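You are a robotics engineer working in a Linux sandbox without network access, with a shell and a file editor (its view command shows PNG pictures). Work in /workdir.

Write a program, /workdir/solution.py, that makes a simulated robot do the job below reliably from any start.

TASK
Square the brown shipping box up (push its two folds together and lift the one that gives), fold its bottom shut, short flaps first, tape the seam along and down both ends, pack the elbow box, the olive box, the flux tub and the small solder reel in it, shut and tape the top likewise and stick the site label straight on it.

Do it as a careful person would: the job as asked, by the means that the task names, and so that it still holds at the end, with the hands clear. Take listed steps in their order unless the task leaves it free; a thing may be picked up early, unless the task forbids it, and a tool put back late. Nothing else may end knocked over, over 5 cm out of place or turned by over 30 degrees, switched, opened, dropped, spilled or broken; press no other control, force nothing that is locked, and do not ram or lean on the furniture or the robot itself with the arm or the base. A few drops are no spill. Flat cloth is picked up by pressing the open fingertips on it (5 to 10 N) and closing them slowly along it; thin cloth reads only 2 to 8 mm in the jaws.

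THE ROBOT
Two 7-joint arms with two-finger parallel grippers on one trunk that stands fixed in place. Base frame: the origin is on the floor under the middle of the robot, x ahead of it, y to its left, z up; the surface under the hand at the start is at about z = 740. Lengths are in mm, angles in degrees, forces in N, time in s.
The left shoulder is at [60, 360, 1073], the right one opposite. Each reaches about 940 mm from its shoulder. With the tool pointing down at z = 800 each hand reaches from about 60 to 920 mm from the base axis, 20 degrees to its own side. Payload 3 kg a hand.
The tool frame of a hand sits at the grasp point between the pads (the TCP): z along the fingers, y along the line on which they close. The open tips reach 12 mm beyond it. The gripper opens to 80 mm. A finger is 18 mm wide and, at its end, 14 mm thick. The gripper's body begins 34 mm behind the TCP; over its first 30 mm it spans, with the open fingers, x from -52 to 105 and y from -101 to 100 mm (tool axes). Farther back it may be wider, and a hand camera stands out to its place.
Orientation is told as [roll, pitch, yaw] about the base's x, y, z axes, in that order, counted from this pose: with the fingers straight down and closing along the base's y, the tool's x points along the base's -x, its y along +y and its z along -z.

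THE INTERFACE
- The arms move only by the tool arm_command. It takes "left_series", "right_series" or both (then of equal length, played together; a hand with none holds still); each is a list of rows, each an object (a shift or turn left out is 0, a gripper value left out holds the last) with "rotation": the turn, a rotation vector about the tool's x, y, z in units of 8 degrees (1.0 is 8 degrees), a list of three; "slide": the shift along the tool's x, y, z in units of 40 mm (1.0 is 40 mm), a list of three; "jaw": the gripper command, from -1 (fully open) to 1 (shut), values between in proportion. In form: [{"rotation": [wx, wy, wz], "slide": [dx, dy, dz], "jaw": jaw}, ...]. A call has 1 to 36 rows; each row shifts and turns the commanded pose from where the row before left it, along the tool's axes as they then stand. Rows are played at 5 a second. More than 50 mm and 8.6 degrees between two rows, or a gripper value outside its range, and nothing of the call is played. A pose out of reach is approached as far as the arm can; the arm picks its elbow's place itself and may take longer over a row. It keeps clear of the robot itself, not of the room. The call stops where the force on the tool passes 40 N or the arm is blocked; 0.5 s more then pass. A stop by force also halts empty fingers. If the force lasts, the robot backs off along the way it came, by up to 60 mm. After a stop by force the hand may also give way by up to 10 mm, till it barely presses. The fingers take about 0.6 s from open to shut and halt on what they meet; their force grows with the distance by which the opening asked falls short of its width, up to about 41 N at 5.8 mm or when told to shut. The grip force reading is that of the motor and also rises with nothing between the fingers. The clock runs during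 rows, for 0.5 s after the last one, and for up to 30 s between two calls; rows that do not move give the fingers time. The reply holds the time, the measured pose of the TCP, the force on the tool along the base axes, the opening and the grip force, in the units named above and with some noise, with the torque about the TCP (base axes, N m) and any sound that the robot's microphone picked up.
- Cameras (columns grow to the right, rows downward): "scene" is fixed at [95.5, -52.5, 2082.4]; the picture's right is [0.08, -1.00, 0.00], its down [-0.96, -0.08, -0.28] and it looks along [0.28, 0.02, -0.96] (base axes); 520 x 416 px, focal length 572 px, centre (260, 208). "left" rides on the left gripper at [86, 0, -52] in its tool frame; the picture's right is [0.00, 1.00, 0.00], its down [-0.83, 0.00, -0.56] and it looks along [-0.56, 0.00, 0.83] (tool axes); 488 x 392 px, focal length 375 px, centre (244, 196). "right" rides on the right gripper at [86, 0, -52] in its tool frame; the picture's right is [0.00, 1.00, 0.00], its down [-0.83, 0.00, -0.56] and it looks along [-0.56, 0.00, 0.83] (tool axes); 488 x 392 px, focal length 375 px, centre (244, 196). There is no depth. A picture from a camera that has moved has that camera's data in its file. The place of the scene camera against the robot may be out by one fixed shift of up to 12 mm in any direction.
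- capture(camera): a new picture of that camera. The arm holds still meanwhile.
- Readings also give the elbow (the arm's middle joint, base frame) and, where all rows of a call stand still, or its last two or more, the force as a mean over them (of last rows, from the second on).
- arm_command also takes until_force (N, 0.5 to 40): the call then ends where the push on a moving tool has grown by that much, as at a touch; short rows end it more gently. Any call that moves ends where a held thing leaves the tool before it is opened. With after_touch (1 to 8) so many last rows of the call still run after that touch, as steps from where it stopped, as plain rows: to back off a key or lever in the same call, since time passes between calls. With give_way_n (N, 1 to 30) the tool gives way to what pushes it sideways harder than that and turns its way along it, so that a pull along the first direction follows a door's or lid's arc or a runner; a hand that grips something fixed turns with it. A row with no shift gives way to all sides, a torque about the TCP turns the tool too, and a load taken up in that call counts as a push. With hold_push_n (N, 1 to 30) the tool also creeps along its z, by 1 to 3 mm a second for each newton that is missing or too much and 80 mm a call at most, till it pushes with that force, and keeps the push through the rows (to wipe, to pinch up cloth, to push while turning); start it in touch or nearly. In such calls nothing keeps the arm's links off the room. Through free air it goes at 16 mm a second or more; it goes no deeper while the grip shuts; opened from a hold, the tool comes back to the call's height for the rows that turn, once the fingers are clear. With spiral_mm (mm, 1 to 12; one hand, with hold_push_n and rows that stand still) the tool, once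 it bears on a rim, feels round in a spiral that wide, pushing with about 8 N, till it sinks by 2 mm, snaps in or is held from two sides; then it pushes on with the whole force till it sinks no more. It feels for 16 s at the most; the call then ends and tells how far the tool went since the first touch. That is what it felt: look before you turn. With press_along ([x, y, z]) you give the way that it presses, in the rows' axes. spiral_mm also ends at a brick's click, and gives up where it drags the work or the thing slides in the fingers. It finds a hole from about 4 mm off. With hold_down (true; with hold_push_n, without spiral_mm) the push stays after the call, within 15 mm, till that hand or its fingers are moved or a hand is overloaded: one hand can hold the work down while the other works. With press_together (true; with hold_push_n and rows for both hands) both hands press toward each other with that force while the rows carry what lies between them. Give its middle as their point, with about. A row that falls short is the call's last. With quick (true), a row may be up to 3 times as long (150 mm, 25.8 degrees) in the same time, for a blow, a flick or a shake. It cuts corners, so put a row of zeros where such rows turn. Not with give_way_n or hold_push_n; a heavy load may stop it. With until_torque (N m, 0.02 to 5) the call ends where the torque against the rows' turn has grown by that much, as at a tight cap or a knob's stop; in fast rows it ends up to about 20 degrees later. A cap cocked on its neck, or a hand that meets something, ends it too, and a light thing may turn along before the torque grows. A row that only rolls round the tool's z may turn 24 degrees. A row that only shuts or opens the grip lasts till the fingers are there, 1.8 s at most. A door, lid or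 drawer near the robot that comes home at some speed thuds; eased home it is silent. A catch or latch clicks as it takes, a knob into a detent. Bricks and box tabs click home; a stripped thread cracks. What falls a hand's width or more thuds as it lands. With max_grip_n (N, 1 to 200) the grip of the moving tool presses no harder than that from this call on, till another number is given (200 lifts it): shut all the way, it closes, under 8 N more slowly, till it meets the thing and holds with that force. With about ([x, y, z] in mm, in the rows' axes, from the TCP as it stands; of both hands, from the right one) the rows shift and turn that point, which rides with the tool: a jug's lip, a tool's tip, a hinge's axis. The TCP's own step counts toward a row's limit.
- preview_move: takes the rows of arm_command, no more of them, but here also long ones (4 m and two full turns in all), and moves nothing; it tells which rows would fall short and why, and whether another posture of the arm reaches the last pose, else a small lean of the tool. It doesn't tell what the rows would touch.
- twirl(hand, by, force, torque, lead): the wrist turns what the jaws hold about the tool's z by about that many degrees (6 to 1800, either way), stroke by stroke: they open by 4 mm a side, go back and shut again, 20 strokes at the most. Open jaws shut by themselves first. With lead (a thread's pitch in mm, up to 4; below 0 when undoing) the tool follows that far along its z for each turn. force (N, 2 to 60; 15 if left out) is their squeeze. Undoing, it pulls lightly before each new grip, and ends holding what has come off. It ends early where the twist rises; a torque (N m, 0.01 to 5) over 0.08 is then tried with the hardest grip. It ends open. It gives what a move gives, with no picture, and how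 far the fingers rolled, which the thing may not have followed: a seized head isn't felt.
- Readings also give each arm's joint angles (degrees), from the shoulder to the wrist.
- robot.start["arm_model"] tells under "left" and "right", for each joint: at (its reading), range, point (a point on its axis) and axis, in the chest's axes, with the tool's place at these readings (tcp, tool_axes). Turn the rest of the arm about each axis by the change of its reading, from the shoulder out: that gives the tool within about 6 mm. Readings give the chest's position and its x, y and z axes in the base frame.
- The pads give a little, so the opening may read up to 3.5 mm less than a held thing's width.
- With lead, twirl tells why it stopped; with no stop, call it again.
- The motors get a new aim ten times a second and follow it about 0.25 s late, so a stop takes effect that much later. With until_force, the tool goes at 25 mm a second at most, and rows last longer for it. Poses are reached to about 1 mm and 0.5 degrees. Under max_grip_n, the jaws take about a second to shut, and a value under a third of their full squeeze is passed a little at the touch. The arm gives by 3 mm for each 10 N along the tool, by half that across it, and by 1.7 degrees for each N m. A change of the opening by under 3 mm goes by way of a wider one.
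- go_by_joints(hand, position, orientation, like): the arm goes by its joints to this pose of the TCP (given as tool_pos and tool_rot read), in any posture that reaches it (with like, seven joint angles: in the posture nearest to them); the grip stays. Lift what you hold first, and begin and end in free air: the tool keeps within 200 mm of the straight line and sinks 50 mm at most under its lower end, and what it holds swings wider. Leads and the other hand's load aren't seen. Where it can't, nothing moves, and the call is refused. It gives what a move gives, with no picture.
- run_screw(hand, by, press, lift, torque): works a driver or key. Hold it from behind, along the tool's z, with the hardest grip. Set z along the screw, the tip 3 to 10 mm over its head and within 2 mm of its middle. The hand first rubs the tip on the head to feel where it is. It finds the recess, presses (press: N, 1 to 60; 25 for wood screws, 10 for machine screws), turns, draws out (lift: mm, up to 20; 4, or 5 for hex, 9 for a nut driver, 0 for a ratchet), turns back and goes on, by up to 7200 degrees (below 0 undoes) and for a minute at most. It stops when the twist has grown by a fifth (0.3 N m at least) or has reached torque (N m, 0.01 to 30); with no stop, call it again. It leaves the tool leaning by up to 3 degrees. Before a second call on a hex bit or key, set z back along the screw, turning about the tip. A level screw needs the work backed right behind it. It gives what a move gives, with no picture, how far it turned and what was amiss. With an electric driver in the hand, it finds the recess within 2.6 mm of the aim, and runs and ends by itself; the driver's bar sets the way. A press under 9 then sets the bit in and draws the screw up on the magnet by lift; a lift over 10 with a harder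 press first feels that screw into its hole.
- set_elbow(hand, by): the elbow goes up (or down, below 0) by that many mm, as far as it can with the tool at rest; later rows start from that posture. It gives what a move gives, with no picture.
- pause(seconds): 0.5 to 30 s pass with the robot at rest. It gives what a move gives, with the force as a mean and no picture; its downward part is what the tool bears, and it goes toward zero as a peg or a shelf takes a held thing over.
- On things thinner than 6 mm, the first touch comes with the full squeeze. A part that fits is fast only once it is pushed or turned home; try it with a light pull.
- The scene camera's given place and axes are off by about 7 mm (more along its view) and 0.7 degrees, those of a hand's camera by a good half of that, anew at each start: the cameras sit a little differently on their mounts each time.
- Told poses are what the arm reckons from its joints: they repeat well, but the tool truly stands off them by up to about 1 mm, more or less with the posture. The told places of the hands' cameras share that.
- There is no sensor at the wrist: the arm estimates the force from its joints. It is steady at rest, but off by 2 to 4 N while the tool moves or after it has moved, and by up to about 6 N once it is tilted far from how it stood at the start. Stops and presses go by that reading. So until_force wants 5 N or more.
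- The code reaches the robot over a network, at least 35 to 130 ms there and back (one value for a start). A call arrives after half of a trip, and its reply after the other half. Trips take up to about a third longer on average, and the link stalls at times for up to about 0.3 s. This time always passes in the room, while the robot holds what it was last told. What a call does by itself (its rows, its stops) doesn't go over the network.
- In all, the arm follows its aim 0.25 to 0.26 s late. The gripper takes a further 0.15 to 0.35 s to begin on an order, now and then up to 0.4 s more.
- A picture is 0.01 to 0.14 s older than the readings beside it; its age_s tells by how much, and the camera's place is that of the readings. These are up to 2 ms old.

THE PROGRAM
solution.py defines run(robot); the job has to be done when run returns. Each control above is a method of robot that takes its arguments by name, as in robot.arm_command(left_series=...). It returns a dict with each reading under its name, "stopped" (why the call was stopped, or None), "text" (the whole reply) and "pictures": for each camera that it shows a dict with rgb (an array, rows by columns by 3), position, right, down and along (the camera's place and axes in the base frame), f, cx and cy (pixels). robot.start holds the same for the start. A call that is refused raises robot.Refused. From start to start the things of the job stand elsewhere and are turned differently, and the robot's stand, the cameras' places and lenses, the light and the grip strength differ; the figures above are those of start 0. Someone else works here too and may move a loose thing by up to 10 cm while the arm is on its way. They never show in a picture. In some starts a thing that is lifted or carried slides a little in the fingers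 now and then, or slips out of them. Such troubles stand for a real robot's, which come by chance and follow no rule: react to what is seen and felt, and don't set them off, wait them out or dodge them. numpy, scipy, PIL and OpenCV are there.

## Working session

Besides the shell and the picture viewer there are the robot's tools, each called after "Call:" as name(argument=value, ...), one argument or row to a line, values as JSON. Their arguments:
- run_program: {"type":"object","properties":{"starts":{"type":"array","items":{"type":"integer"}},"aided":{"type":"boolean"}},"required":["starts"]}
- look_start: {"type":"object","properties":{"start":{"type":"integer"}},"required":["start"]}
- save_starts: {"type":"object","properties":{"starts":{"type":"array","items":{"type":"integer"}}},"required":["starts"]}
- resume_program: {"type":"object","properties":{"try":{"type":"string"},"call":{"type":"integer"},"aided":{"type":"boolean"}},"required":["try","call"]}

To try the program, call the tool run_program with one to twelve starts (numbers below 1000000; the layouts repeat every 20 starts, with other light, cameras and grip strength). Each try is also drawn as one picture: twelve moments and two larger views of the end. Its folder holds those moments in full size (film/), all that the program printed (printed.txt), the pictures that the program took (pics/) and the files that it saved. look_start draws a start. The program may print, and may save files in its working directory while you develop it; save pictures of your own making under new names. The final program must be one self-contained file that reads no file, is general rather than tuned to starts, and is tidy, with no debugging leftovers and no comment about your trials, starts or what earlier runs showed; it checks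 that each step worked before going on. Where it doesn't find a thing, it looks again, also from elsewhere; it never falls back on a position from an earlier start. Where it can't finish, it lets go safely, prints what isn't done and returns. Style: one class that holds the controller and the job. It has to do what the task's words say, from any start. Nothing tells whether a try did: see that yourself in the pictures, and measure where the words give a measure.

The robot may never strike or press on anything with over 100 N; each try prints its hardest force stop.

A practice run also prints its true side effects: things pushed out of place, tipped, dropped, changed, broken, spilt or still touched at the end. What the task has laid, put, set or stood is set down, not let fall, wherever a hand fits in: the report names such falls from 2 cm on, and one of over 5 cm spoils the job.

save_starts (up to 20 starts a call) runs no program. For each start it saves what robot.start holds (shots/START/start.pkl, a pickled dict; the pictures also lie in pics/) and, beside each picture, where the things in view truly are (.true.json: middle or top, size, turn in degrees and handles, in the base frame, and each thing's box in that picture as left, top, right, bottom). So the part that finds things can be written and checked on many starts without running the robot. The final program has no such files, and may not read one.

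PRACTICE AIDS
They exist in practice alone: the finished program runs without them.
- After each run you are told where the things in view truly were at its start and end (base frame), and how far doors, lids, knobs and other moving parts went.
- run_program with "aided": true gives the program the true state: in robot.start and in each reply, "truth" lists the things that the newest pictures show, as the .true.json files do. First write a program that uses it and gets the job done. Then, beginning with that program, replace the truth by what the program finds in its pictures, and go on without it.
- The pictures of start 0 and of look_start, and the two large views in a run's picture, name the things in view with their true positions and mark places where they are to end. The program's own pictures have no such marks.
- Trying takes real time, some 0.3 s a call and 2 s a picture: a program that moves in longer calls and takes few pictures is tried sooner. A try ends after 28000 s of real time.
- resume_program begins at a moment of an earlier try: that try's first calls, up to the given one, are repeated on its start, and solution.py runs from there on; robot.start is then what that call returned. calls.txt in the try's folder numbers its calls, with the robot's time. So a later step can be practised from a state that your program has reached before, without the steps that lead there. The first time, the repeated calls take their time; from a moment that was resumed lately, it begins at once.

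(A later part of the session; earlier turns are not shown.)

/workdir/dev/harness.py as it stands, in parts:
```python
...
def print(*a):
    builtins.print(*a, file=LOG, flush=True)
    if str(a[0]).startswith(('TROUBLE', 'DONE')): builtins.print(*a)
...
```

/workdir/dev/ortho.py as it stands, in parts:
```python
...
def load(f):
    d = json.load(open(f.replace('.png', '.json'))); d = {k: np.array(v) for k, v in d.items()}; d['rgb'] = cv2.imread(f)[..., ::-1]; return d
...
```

```bash
cd /workdir && cat runs/086_start0/log.txt | cut -c1-220 | grep -v "roller\|wall (" | tail -60; ls runs/086_start0 runs/086_start0/film
```

```text
== 0 find the things (call 0)
box [ 453.7 -216.2   16.8] gun [ 527.2 -547.4   -9. ] label [593.2  60.9 -17.9] work [ 490.  -181.2    0. ] mount [-0.6  0.8 -4.4] [-1.2 -2.1  2.3]
== 1 make room (call 6)
[9] found box [ 452.9 -217.6   16.9] true None None 
[11] found tape gun [ 526.7 -548.6   -9.4] true None None 
== 2 square the box up (call 11)
[13] found box [ 452.6 -217.8   16.9] true None None 
[26] found box [ 487.3 -241.7   -0.7] true None None 
== 3 turn its bottom up (call 26)
[27 swing:1224] swing left [-30. -36.  32. 135.  18.  77.  -8.] [-56.  25. 102. 130. 142.  18. -55.]
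[28 swing:1224] swing right [ 14. -18.   3. 118.   1.  96.  -1.] [-32. -14.  -5. 145.  72.  88. -16.]
[40] found box [ 488.1 -177.8   -1.3] true None None 
== 4 fold its bottom shut (call 40)
[54] found box [ 489.6 -172.1   -5.7] true None None 
== 5 tape its bottom (call 54)
[56] found box [ 489.8 -172.4   -6.2] true None None 
[58] found tape gun [ 526.4 -548.8   -9.3] true None None 
[59 swing:1224] swing right [-29. -12.   6. 122.   1.  85.  -1.] [  52.  -46.  -70.  137.  -46.   70. -162.]
[66 take_gun:830] STOP stopped in row 9 (right hand): touch [ 450.3  299.4 1151.6] [ 595.6 -578.  1019.4]
[68 sight_gun:1234] gun reach 266.8 [-23.4  32.5 264. ] grip 40.8
[71 swing:1224] swing left [-49. -47. 107. 108.  -3.  57. -86.] [ 94.  21. -26. 106. -41.  68. -62.]
[103 run_tape:990] heard: snap
[107 put_gun_back:866] STOP stopped in row 8 (right hand): touch [ 452.2  299.7 1151.8] [ 589.9 -577.5 1007.5]
== 6 turn it on its side (call 116)
[118] found box [ 488.5 -174.1   -6.1] true None None 
[119 swing:1224] swing left [ 47. -36. -31. 136. -18.  76.  25.] [-72.  42. 115. 139. 124.   9. -48.]
[120 swing:1224] swing right [ 25. -16.  -1. 113.   0.  98.   0.] [-33. -36.   2. 164.  80.  83. -10.]
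[131] found box [ 490.6 -214.    -0.6] true None None 
== 7 turn it upright (call 131)
[132 swing:1224] swing left [-19. -33.  22. 137.  13.  74.  -3.] [-64.  36. 103. 139. 114.  34. -70.]
[133 swing:1224] swing right [-13. -21.  26. 118.   8.  96.  -8.] [-28.  -5.  -9. 141.  70. 108. -49.]
[145] found box [ 491.1 -175.1   -0.8] true None None 
== 8 spread its flaps (call 145)
[152] found box [ 491.1 -175.    -0.1] true None None 
== 9 pack the elbow box (call 153)
[155] found elbow box [355.7 298.7   6.4] true None None 
[156 travel:291] LIMIT left [-22.1 -29.4  47.2 173.7  40.2  33.7  -7.3]
[158 pick:1074] LIMIT left [-68.   -3.3  89.  173.5  26.2   7.4   1. ]
[163 pack:1091] STOP stopped in row 15 (left hand): touch [ 516.7 -173.7  774.8] [ 450.5 -499.7 1148.6]
== 10 pack the olive box (call 165)
[167] found olive box [460.3 219.7   7. ] true None None 
[175 pack:1091] the left forearm leant on something, up to 40 N
[175 pack:1091] STOP stopped in row 18 (left hand): the arm was blocked (forearm on something outside); the commanded pose is now t [ 465.2 -180.1  766.7] [ 450.2 -499.6 1148.8]
[176 grip:223] the left forearm leant on something, up to 10 N
[177 pack:1096] the left forearm leant on something, up to 8 N
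== 11 pack the flux tub (call 177)
[179] found flux tub [454.6 310.    0. ] true None None 
[185 travel:291] STOP stopped in row 7 (left hand): the held thing left the tool; the commanded pose is now the measured one [454.6 306.  972.7] [ 450.1 -501.9 1148.4]
TROUBLE pack the flux tub stopped in row 7 (left hand): the held thing left the tool; the commanded pose is now the measured one ['<lambda>:1175', 'pack:1089']
runs/086_start0:
calls.txt
film
film.png
log.txt
pics
printed.txt
solution.py
state0.pkl
state1.pkl
state10.pkl
state11.pkl
state2.pkl
state3.pkl
state4.pkl
state5.pkl
state6.pkl
state7.pkl
state8.pkl
state9.pkl

runs/086_start0/film:
00_0s.png
01_24s.png
02_58s.png
03_79s.png
04_100s.png
05_142s.png
06_174s.png
07_225s.png
08_268s.png
09_319s.png
10_399s.png
11_469s.png
```

```bash
cd /workdir && ls runs/088_start3/pics | tail -8; cat runs/088_start3/printed.txt | head; grep -n "end_tape\|tape_seam" runs/088_start3/log.txt | cut -c1-200; cat mont.py
```

```text
089_right.json
089_right.png
101_right.json
101_right.png
158_left.json
158_left.png
161_right.json
161_right.png
DONE
43:[104 tape_seam:959] roller [ 60.   7. -15.] [53.7 12.5  0.7] 22.1 [2.  1.  5.5] [0.  2.3 2.4] rip, rip, rip, rip
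44:[105 tape_seam:963] roller [125.6   6.  -18. ] [118.6  11.7   0.4] 22.1 [2.7 2.  4.2] [0.4 2.2 2.5] rip
45:[108 end_tape:968] roller [112.   7. -82.] [111.5   6.5  -0.7] 22.3 [ 1.6  0.6 -3.4] [-0.8  2.7 10.2] rip
46:[109 end_tape:971] roller [146.1   2.  -82. ] [148.4  -6.   -0.7] 22.1 [ 2.4 -2.4 -6.4] [-0.5  2.1  9.8] snap, rip
52:[115 end_tape:980] roller [135.7 -45.  -41. ] [135.1 -45.3   0.3] 23.9 [ 1.6  1.3 -6.5] [-2.1  3.1  9.9] 
53:[116 end_tape:981] heard: snap
54:[116 end_tape:981] roller [208.7 -45.  -37. ] [208.7 -45.3  -0.8] 23.9 [ 2.1  3.  -6.6] [-2.   4.6  9.7] snap
import sys
from PIL import Image
# mont.py out cols scale files...
out, cols, sc = sys.argv[1], int(sys.argv[2]), float(sys.argv[3]); fs = sys.argv[4:]
ims = [Image.open(f).convert('RGB') for f in fs]
w = int(max(i.width for i in ims) * sc); h = int(max(i.height for i in ims) * sc)
W = Image.new('RGB', (w * cols, h * ((len(ims) + cols - 1) // cols)))
import os
for k, i in enumerate(ims):
    i = i.resize((int(i.width * sc), int(i.height * sc)), Image.LANCZOS)
    if os.environ.get('ROT'): i = i.rotate(180)
    W.paste(i, (k % cols * w, k // cols * h))
W.save(out)
```

```bash
cd /workdir && python3 mont.py v/a.png 3 1.0 runs/088_start3/pics/158_left.png runs/088_start3/pics/161_right.png runs/088_start4/pics/$(ls runs/088_start4/pics | grep right.png | tail -1) runs/088_start5/pics/$(ls runs/088_start5/pics | grep right.png | tail -1) runs/088_start7/pics/$(ls runs/088_start7/pics | grep right.png | tail -1) runs/088_start7/pics/$(ls runs/088_start7/pics | grep left.png | tail -1)
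```

```text
(no output)
```

View /workdir/v/a.png

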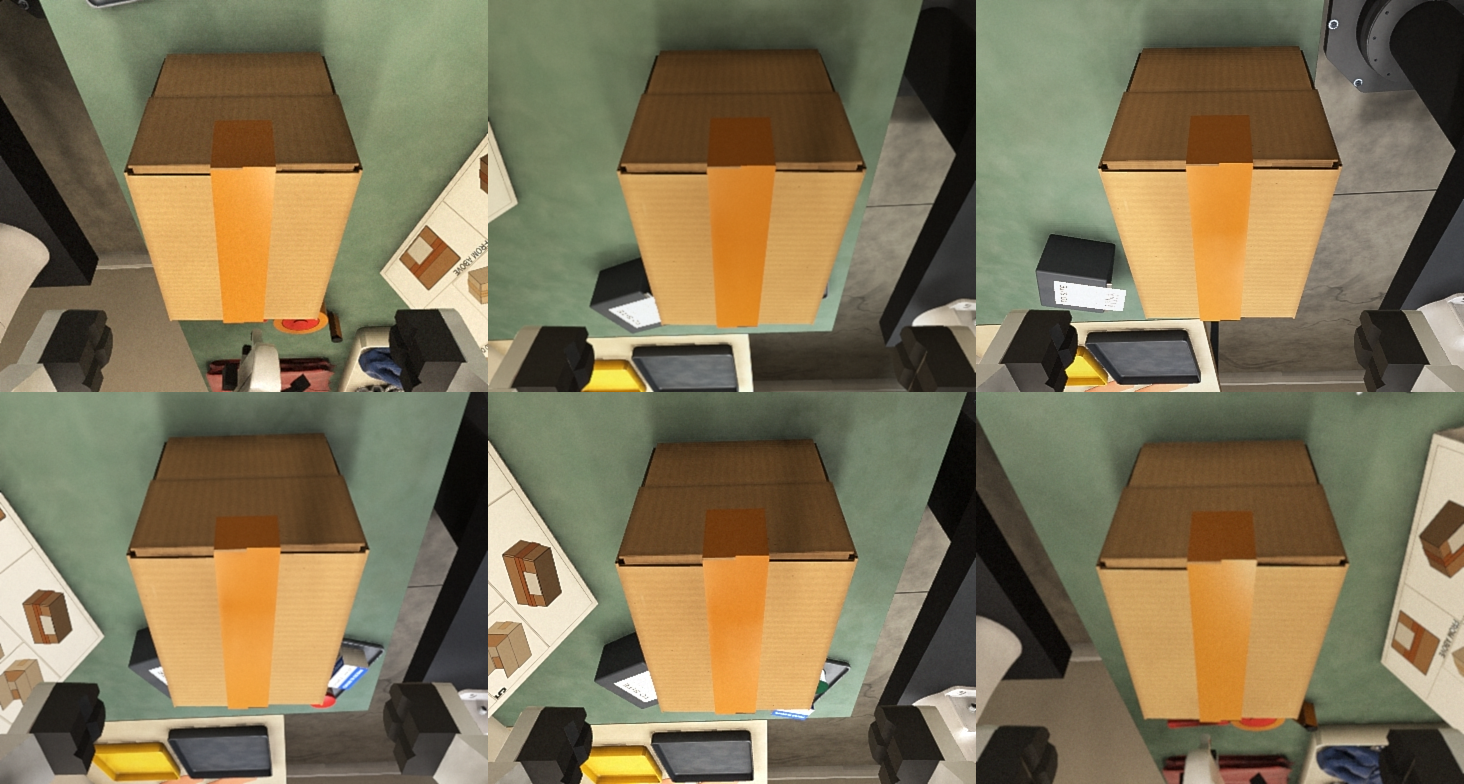

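```bash
cd /workdir && for r in runs/088_start4 runs/088_start5 runs/088_start7 runs/086_start6 runs/086_start11 runs/086_start0 runs/086_start14; do echo "-- $r"; grep -n "end_tape\|tape_seam" $r/log.txt | grep roller | grep -v "\-45" | cut -c1-170| sed 's/  */ /g'; done
```

```text
-- runs/088_start4
38:[99 tape_seam:959] roller [ 60. 7. -15.] [57.3 12.4 1.5] 21.9 [ 0.8 -0.3 6.6] [-0.3 -0.6 0.8] rip, rip, rip, rip
39:[100 tape_seam:963] roller [118.1 6. -18. ] [114.3 12.4 1.9] 21.9 [-0.1 1.5 4. ] [-1.7 0.3 0.7] rip, rip
40:[103 end_tape:968] roller [112. 7. -82.] [113.3 8.4 1.6] 22.1 [ 1.9 -0.3 -1.6] [-0.1 -1.2 13.4] rip, rip
41:[104 end_tape:971] roller [146.1 2. -82. ] [148.9 0.4 1.7] 21.9 [ 0.9 0.1 -2.9] [-1.6 0.2 14.2] rip
-- runs/088_start5
42:[103 tape_seam:959] roller [ 60. 7. -15.] [53.1 12.4 0.9] 21.8 [-1.7 1.1 8.8] [ 1.7 -1.4 -0.4] rip, rip, rip, rip
43:[104 tape_seam:963] roller [122.4 6. -18. ] [115.4 11.8 1.1] 21.8 [-2.7 1. 6.9] [ 1.5 -1. -0.6] rip, rip
44:[107 end_tape:968] roller [112. 7. -82.] [111. 6.8 -0.9] 22.2 [-3.9 -1.6 0.5] [ 0.9 2.7 11.5] rip, rip
45:[108 end_tape:971] roller [146.1 2. -82. ] [146.1 0.4 -1. ] 21.8 [-5.8 -0.8 -4.2] [ 1.2 1.6 10.9] snap, rip
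-- runs/088_start7
43:[104 tape_seam:959] roller [ 60. 7. -15.] [55.6 12.9 -0.5] 22.0 [3.3 3.4 5.1] [0.2 0.7 1.4] rip, rip, rip, rip
44:[105 tape_seam:963] roller [121.2 6. -18. ] [116.9 12.5 -1.6] 22.0 [2.8 3.1 5.4] [ 0.5 -0.1 1.1] rip, rip
45:[108 end_tape:968] roller [112. 7. -82.] [112.7 7.5 -0.5] 22.0 [ 2.5 1. -1.3] [-1.3 1.5 14.7] rip
46:[109 end_tape:971] roller [146.1 2. -82. ] [149.9 -5.4 -0.5] 22.0 [ 3. 0.3 -5.6] [-0.8 1. 14.5] snap, rip
-- runs/086_start6
35:[99 tape_seam:944] roller [ 60. 7. -15.] [54.9 13.3 0.5] 22.0 [-0.6 -0.5 6.4] [-0.9 2.2 0.7] rip, rip, rip, rip
36:[100 tape_seam:948] roller [115.1 6. -18. ] [109.9 12.8 -0.7] 22.0 [ 0.5 -0.1 8. ] [0.5 0.3 0.4] rip, rip
37:[103 end_tape:956] roller [112. 8. -78.] [113.3 7.4 -0.9] 22.0 [ 2. -2.5 1.1] [ 1.6 1.6 10.9] rip, rip, rip
38:[104 end_tape:959] roller [147.1 -2. -78. ] [148.6 -2.9 -1.1] 22.0 [ 1.5 -3.8 -3.4] [-0.5 0.3 10. ] 
98:[265 tape_seam:944] roller [ 60. 7. -15.] [56. 13. 1.7] 22.0 [-0.6 -0.1 8.3] [ 0.3 -0.3 0.1] rip, rip, rip, rip
99:[266 tape_seam:948] roller [114. 6. -18.] [108.9 12.6 -0.9] 22.0 [ 0.3 0. 10.1] [ 1.1 -0.7 -0.8] rip, rip
100:[269 end_tape:956] roller [112. 8. -78.] [113.5 7.7 0.7] 22.0 [ 1. -3.2 0.9] [-2. -0.1 9.8] rip, rip, rip
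101:[270 end_tape:959] roller [147.1 -2. -78. ] [149.6 -2.4 -0.8] 22.0 [ 2.5 -4.6 -3.1] [-4.1 0.7 9.3] 
-- runs/086_start11
34:[95 tape_seam:944] roller [ 60. 7. -15.] [55.6 12.8 -1.8] 21.8 [-1.1 1.4 4.4] [2.5 1.9 3.4] rip, rip, rip, rip
35:[96 tape_seam:948] roller [114.4 6. -18. ] [108.1 12.6 -1.7] 21.8 [-0.5 3.3 6.3] [2.5 2.2 3.5] rip, rip
36:[99 end_tape:956] roller [112. 8. -78.] [113.1 8.5 -3.1] 22.1 [1.5 0. 0.4] [-0.1 0.6 14.1] rip, rip, rip
37:[100 end_tape:959] roller [147.1 -2. -78. ] [147.9 -3.1 -0.6] 21.8 [ 1.9 0.1 -3.4] [ 0.4 0.6 13.6] 
98:[262 tape_seam:944] roller [ 60. 7. -15.] [56.8 12.8 1.3] 21.8 [0.9 3.5 7.1] [1.9 2.2 3. ] rip, rip, rip, rip
99:[263 tape_seam:948] roller [113.2 6. -18. ] [108. 12.6 1.9] 21.8 [0.2 4.2 7.4] [2.1 1.8 3.4] rip, rip
100:[266 end_tape:956] roller [112. 8. -78.] [113.8 8. 0.2] 22.1 [0.6 0.2 0.5] [-0.4 2.3 13. ] rip, rip, rip
101:[267 end_tape:959] roller [147.1 -2. -78. ] [148.8 -2.4 -0.2] 21.8 [ 1.4 0.9 -1.9] [ 0.2 1.2 12.4] 
-- runs/086_start0
34:[88 tape_seam:944] roller [ 60. 7. -15.] [56.6 13.1 -0.8] 22.0 [0.7 1.1 6.1] [ 0.8 -0.2 1.5] rip, rip, rip, rip
35:[89 tape_seam:948] roller [113.4 6. -18. ] [109.3 12.9 -0.7] 22.0 [1.2 1.8 6.5] [-0.8 -0.3 0.6] rip, rip
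36:[92 end_tape:956] roller [112. 8. -78.] [113.9 8.5 -1.2] 22.0 [ 0.4 0.7 -4. ] [0.2 1. 9.8] rip, rip, rip, rip
37:[93 end_tape:959] roller [147.1 -2. -78. ] [148.9 -3.4 -1. ] 22.0 [-0.9 0.2 -8.5] [0.5 1.1 8.4] rip
-- runs/086_start14
35:[102 tape_seam:944] roller [ 60. 7. -15.] [55. 12.9 -0.6] 22.0 [-0.5 1.7 4.8] [ 2.1 2.5 -0.4] rip, rip, rip, rip
36:[103 tape_seam:948] roller [115. 6. -18.] [109.4 12.8 -0.5] 22.0 [0. 2.3 5.7] [ 1.4 1.6 -1.4] rip, rip
37:[106 end_tape:956] roller [112. 8. -78.] [113.3 7.6 -0.6] 22.0 [-2.1 4.1 -1.8] [ 0.1 1.6 16.2] rip, rip, rip
38:[107 end_tape:959] roller [147.1 -2. -78. ] [148.8 -3.3 -1.3] 22.0 [-0.9 3.7 -5.8] [ 0. 1.4 15.8] 
```

```bash
cd /workdir && grep -l "left the tool" runs/*/printed.txt runs/*/log.txt 2>/dev/null | while read f; do echo "$f: $(grep -m2 'left the tool' $f | cut -c1-200)"; done; ls runs | sed 's/.*_start//' | sort -n | uniq -c | tr '\n' ';'; head -c 1500 runs/086_start0/calls.txt; sed -n '178,186p' runs/086_start0/calls.txt | cut -c1-200
```

```text
runs/041_start0/printed.txt: [71 roll:684] STOP stopped in row 17 (right hand): the held thing left the tool; the commanded pose is now the measured one [488.2 -88.  939.9] [ 511.5 -465.8 1124.6]
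TROUBLE stopped in row 17 (right hand): the held thing left the tool; the commanded pose is now the measured one ['<lambda>:716', 'run_tape:702', 'roll:684']
runs/086_start0/printed.txt: TROUBLE pack the flux tub stopped in row 7 (left hand): the held thing left the tool; the commanded pose is now the measured one ['<lambda>:1175', 'pack:1089']
runs/086_start0/log.txt: [185 travel:291] STOP stopped in row 7 (left hand): the held thing left the tool; the commanded pose is now the measured one [454.6 306.  972.7] [ 450.1 -501.9 1148.4]
TROUBLE pack the flux tub stopped in row 7 (left hand): the held thing left the tool; the commanded pose is now the measured one ['<lambda>:1175', 'pack:1089']
runs/086_start6/log.txt: [185 grip:223] STOP stopped in row 1 (left hand): the held thing left the tool; the commanded pose is now the measured one [372.7  72.4 767.6] [ 449.5 -500.  1150.6]
[197 grip:223] STOP stopped in row 1 (left hand): the held thing left the tool; the commanded pose is now the measured one [462.5  74.6 775. ] [ 449.5 -500.1 1150.6]
     18 0;      8 1;      1 2;      6 3;      3 4;     12 5;      4 6;      6 7;      1 8;     55 9;      2 11;      2 14;      4 17;      2 18;      3 19;      1 25;1 3.6 s arm_command
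2 3.7 s capture
3 4.1 s capture
4 6.7 s arm_command
5 6.8 s capture
6 7.0 s capture
7 9.3 s arm_command
8 11.4 s arm_command
9 11.5 s capture
10 15.0 s arm_command
11 15.1 s capture
12 18.7 s arm_command
13 18.8 s capture
14 23.8 s arm_command
15 25.1 s arm_command
16 28.3 s arm_command
17 29.3 s arm_command
18 31.3 s arm_command
19 39.1 s arm_command
20 41.0 s arm_command
21 49.6 s pause
22 54.4 s arm_command
23 58.2 s arm_command
24 62.2 s arm_command
25 66.2 s arm_command
26 66.2 s capture
27 70.0 s go_by_joints
28 72.5 s go_by_joints
29 74.8 s arm_command
30 76.0 s set_elbow
31 77.1 s arm_command
32 78.7 s arm_command
33 83.1 s arm_command
34 84.7 s arm_command
35 87.2 s pause
36 88.8 s arm_command
37 91.0 s arm_command
38 95.9 s arm_command
39 99.7 s arm_command
40 99.8 s capture
41 104.0 s arm_command
42 105.1 s arm_command
43 108.9 s arm_command
44 119.5 s pause
45 121.7 s arm_command
46 125.5 s arm_command
47 127.1 s arm_command
48 129.6 s arm_command
49 131.4 s arm_command
50 142.0 s pause
51 144.4 s arm_command
52 148.0 s arm_command
53 152.0 s arm_command
54 152.1 s capture
55 154.5 s arm_command
56 154.5 s capture
57 158.1 s arm_command
58 158.2 s capture
59 162.9 s go_by_joints
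60 164.5 s arm_command
61 166.1 s arm_command
62 170.2 s arm_command
63 173.8 s arm_command
64 175.2 s arm_command
65 176.8 s arm_command
66 179.3 s arm_command
67 180.6 s arm_command
68 180.7 s capture
69 182.7 s arm_command
70 189.5 s arm_command
71 194.3 s go_by_join178 456.1 s arm_command
179 456.2 s capture
180 460.2 s arm_command
181 460.3 s capture
182 461.9 s arm_command
183 463.9 s arm_command
184 466.8 s arm_command
185 468.7 s arm_command
```

```bash
cd /workdir && for r in runs/*_start0; do echo "$r: $(tail -1 $r/calls.txt) | $(grep -h -m2 'thud\|TROUBLE' $r/printed.txt $r/log.txt 2>/dev/null | head -2 | cut -c1-170 | tr '\n' '|')"; done; tail -12 runs/041_start0/printed.txt | cut -c1-200; tail -12 runs/041_start0/calls.txt | tr '\n' ';'
```

```text
runs/035_start0: 6 4.3 s capture | 
runs/036_start0: 55 151.5 s capture | 
runs/037_start0: 24 53.9 s capture | 
runs/038_start0: 34 51.0 s arm_command | 
runs/039_start0: 79 192.6 s capture | TROUBLE the tape gun was not found ['take_gun:624', 'find_gun:417', 'find:747']|
runs/040_start0: 99 271.9 s arm_command | TROUBLE the right hand found no way: it found no way there; nothing moved ['turn_upright:563', 'quarter_turn:544']|
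runs/041_start0: 71 209.9 s arm_command | [71 roll:684] heard: thud|TROUBLE stopped in row 17 (right hand): the held thing left the tool; the commanded pose is now the measured one ['<lambda>:716', 'run_tape:702', 'roll:684']|
runs/042_start0: 86 229.4 s capture | 
runs/043_start0: 56 168.2 s capture | TROUBLE the tape gun sits askew in the fingers ['take_gun:637']|
runs/044_start0: 94 259.6 s arm_command | TROUBLE the right hand found no way: it found no way there; nothing moved ['turn_upright:566', 'quarter_turn:547']|
runs/045_start0: 80 193.2 s capture | 
runs/046_start0: 67 193.4 s arm_command | TROUBLE the box gives way to the tape gun ['<lambda>:755', 'run_tape:732']|
runs/069_start0: 79 222.3 s arm_command | TROUBLE tape its bottom a pose was out of reach ['tape_bottom:841', 'tape:835', 'run_tape:801', 'roll:1058', 'roll:763']|TROUBLE tape its bottom a pose was out of reach ['tape_bottom:841', 'tape:835', 'run_tape:801', 'roll:1058', 'roll:763']|
runs/070_start0: 67 189.4 s arm_command | TROUBLE tape its bottom the right hand found no way: it found no way there; nothing moved ['tape_bottom:924', 'tape:918', 'run_tape:869', 'swing:1122']|TROUBLE tape its bottom the right hand found no way: it found no way there; nothing moved ['tape_bottom:924', 'tape:918', 'run_tape:869', 'swing:1122']|
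runs/073_start0: 130 341.2 s arm_command | TROUBLE turn it upright a pose was out of reach ['turn_upright:697', 'quarter_turn:684', 'move_both:268']|TROUBLE turn it upright a pose was out of reach ['turn_upright:697', 'quarter_turn:684', 'move_both:268']|
runs/075_start0: 20 35.9 s arm_command | 
runs/085_start0: 117 291.7 s arm_command | 
runs/086_start0: 185 468.7 s arm_command | TROUBLE pack the flux tub stopped in row 7 (left hand): the held thing left the tool; the commanded pose is now the measured one ['<lambda>:1175', 'pack:1089']|TROUBLE pack the flux tub stopped in row 7 (left hand): the held thing left the tool; the commanded pose is now the measured one ['<lambda>:1175', 'pack:1089']|
[49] found tape gun [ 526.6 -548.4   -9.3] true None None 
[53 take_gun:633] F [ 0.1  0.4 -0.7] [ 0.7  0.4 -4. ] 0.0 22.0
276.1 [ 0.4  0.4 -3.6] (array([11.1,  3.5,  0.5]), 0.588554432395084)
(array([10. ,  9.6,  1. ]), 0.5438076825675189)
== 5 tape (call 57)
[65 roll:684] F [ 0.1 -0.7 11.8] [ 1.   1.8 -2.8] 79.7 22.0
[66 roll:684] F [ 0.3  0.8 12. ] [ 0.8 -0.1 -5.3] 79.7 22.0
[68 roll:684] F [-0.9 -1.   0.7] [ 0.2  0.4 -4.2] 79.9 22.0
[71 roll:684] heard: thud
[71 roll:684] STOP stopped in row 17 (right hand): the held thing left the tool; the commanded pose is now the measured one [488.2 -88.  939.9] [ 511.5 -465.8 1124.6]
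[71 roll:684] F [ 0.3  0.1 -1.5] [ 0.1  0.7 -2.8] 79.9 0.0
TROUBLE stopped in row 17 (right hand): the held thing left the tool; the commanded pose is now the measured one ['<lambda>:716', 'run_tape:702', 'roll:684']
60 180.4 s arm_command;61 181.9 s arm_command;62 184.3 s arm_command;63 186.3 s arm_command;64 187.4 s pause;65 189.2 s arm_command;66 191.9 s arm_command;67 194.1 s arm_command;68 200.2 s arm_command;69 204.3 s arm_command;70 205.7 s arm_command;71 209.9 s arm_command;
```

```bash
cd /workdir && ls runs/086_start6/pics | grep left.png | tr '\n' ' '; ls runs/041_start0/film runs/043_start0/film | tail -30 | tr '\n' ' '; python3 - <<'E'
import json,glob
for f in glob.glob('shots/6/*.true.json')+glob.glob('shots/6/pics/*.true.json'):
    if 'scene' in f:
        for t in (lambda d: d if isinstance(d,list) else d.get('things',d))(json.load(open(f))): print(str(t)[:200])
E
```

```text
000_left.png 002_left.png 006_left.png 157_left.png 204_left.png 206_left.png 217_left.png 220_left.png 231_left.png 233_left.png 244_left.png 246_left.png 338_left.png 348_left.png runs/041_start0/film: 00_7s.png 01_29s.png 02_48s.png 03_62s.png 04_74s.png 05_88s.png 06_108s.png 07_130s.png 08_152s.png 09_174s.png 10_194s.png 11_210s.png  runs/043_start0/film: 00_140s.png 01_140s.png 02_152s.png 03_152s.png 04_152s.png 05_152s.png 06_162s.png 07_162s.png 08_162s.png 09_162s.png 10_168s.png 11_168s.png {'name': 'elbow box', 'centre': [452.0, 174.0, 764.0], 'size': [76.0, 48.0, 40.0], 'yaw': -82.0, 'tilt': 0, 'foot_top_z': [744.0, 784.0], 'box': [112, 157, 134, 170]}
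{'name': 'brown shipping box inside', 'top': [454.0, -149.0, 828.0], 'size': [228.0, 158.0], 'yaw': -87.0}
{'name': 'olive box', 'centre': [375.0, 66.0, 760.0], 'size': [54.0, 40.0, 32.0], 'yaw': -82.0, 'tilt': 0, 'foot_top_z': [744.0, 776.0], 'box': [112, 178, 143, 207]}
{'name': 'flux tub', 'centre': [465.0, 75.0, 764.0], 'size': [52.0, 52.0, 40.0], 'yaw': -82.0, 'tilt': 0, 'foot_top_z': [744.0, 784.0], 'box': [145, 172, 166, 183]}
{'name': 'site label', 'centre': [598.0, 82.0, 815.0], 'size': [76.0, 114.0, 0.0], 'yaw': -104.0, 'tilt': 0, 'foot_top_z': [814.0, 816.0], 'box': [206, 113, 223, 135]}
{'name': 'brown shipping box back top flap', 'centre': [603.0, -310.0, 752.0], 'handles': [[637.0, -308.0, 752.0]], 'moves': 'turns', 'axis': [-0.06, 1.0, 0.0], 'pivot': [559.0, -313.0, 752.0], 'now':
{'name': 'shipping box leaflet', 'centre': [849.0, -226.0, 873.0], 'size': [420.0, 193.0, 265.0], 'yaw': -100.0, 'tilt': 0, 'foot_top_z': [740.0, 1005.0], 'box': [273, 51, 462, 233]}
{'name': 'brown shipping box back wall', 'centre': [509.0, -316.0, 752.0], 'moves': 'turns', 'axis': [-1.0, -0.06, 0.0], 'pivot': [516.0, -436.0, 750.0], 'now': 178.0, 'shut_open': [90.0, 0.0], 'box':
{'name': 'label feeder', 'centre': [623.0, 76.0, 777.0], 'size': [120.0, 118.0, 75.0], 'yaw': -104.0, 'tilt': 0, 'foot_top_z': [740.0, 815.0], 'box': [192, 104, 237, 167]}
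{'name': 'brown shipping box front top flap', 'centre': [593.0, -141.0, 742.0], 'handles': [[627.0, -139.0, 742.0]], 'moves': 'turns', 'axis': [0.06, -1.0, 0.0], 'pivot': [550.0, -143.0, 742.0], 'now'
{'name': 'brown shipping box left top flap', 'centre': [587.0, -106.0, 749.0], 'handles': [[621.0, -104.0, 749.0]], 'moves': 'turns', 'axis': [-0.06, 1.0, -0.03], 'pivot': [544.0, -108.0, 749.0], 'now
{'name': 'brown shipping box back bottom flap', 'centre': [415.0, -321.0, 752.0], 'handles': [[383.0, -362.0, 752.0]], 'moves': 'turns', 'axis': [0.06, -1.0, 0.0], 'pivot': [458.0, -319.0, 752.0], 'no
{'name': 'brown shipping box left wall', 'centre': [497.0, -111.0, 749.0], 'moves': 'turns', 'axis': [-1.0, -0.06, 0.0], 'pivot': [502.0, -196.0, 750.0], 'now': 2.0, 'shut_open': [90.0, 0.0], 'box': [
{'name': 'red tape gun', 'centre': [495.0, -530.0, 769.0], 'size': [307.0, 125.0, 58.0], 'yaw': 11.0, 'tilt': 0, 'foot_top_z': [740.0, 798.0], 'handles': [[406.0, -565.0, 769.0]], 'box': [326, 270, 42
{'name': 'order tray', 'centre': [413.0, 124.0, 746.0], 'size': [210.0, 200.0, 12.0], 'yaw': -82.0, 'tilt': 0, 'foot_top_z': [740.0, 752.0], 'box': [107, 159, 186, 221]}
{'name': 'brown shipping box front bottom flap', 'centre': [405.0, -152.0, 742.0], 'handles': [[368.0, -115.0, 742.0]], 'moves': 'turns', 'axis': [-0.06, 1.0, 0.0], 'pivot': [448.0, -149.0, 742.0], 'n
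```

```bash
cd /workdir && python3 mont.py v/a.png 3 1.0 runs/086_start6/pics/{204,206,220,233}_left.png runs/041_start0/film/11_210s.png runs/043_start0/film/11_168s.png
```

```text
(no output)
```

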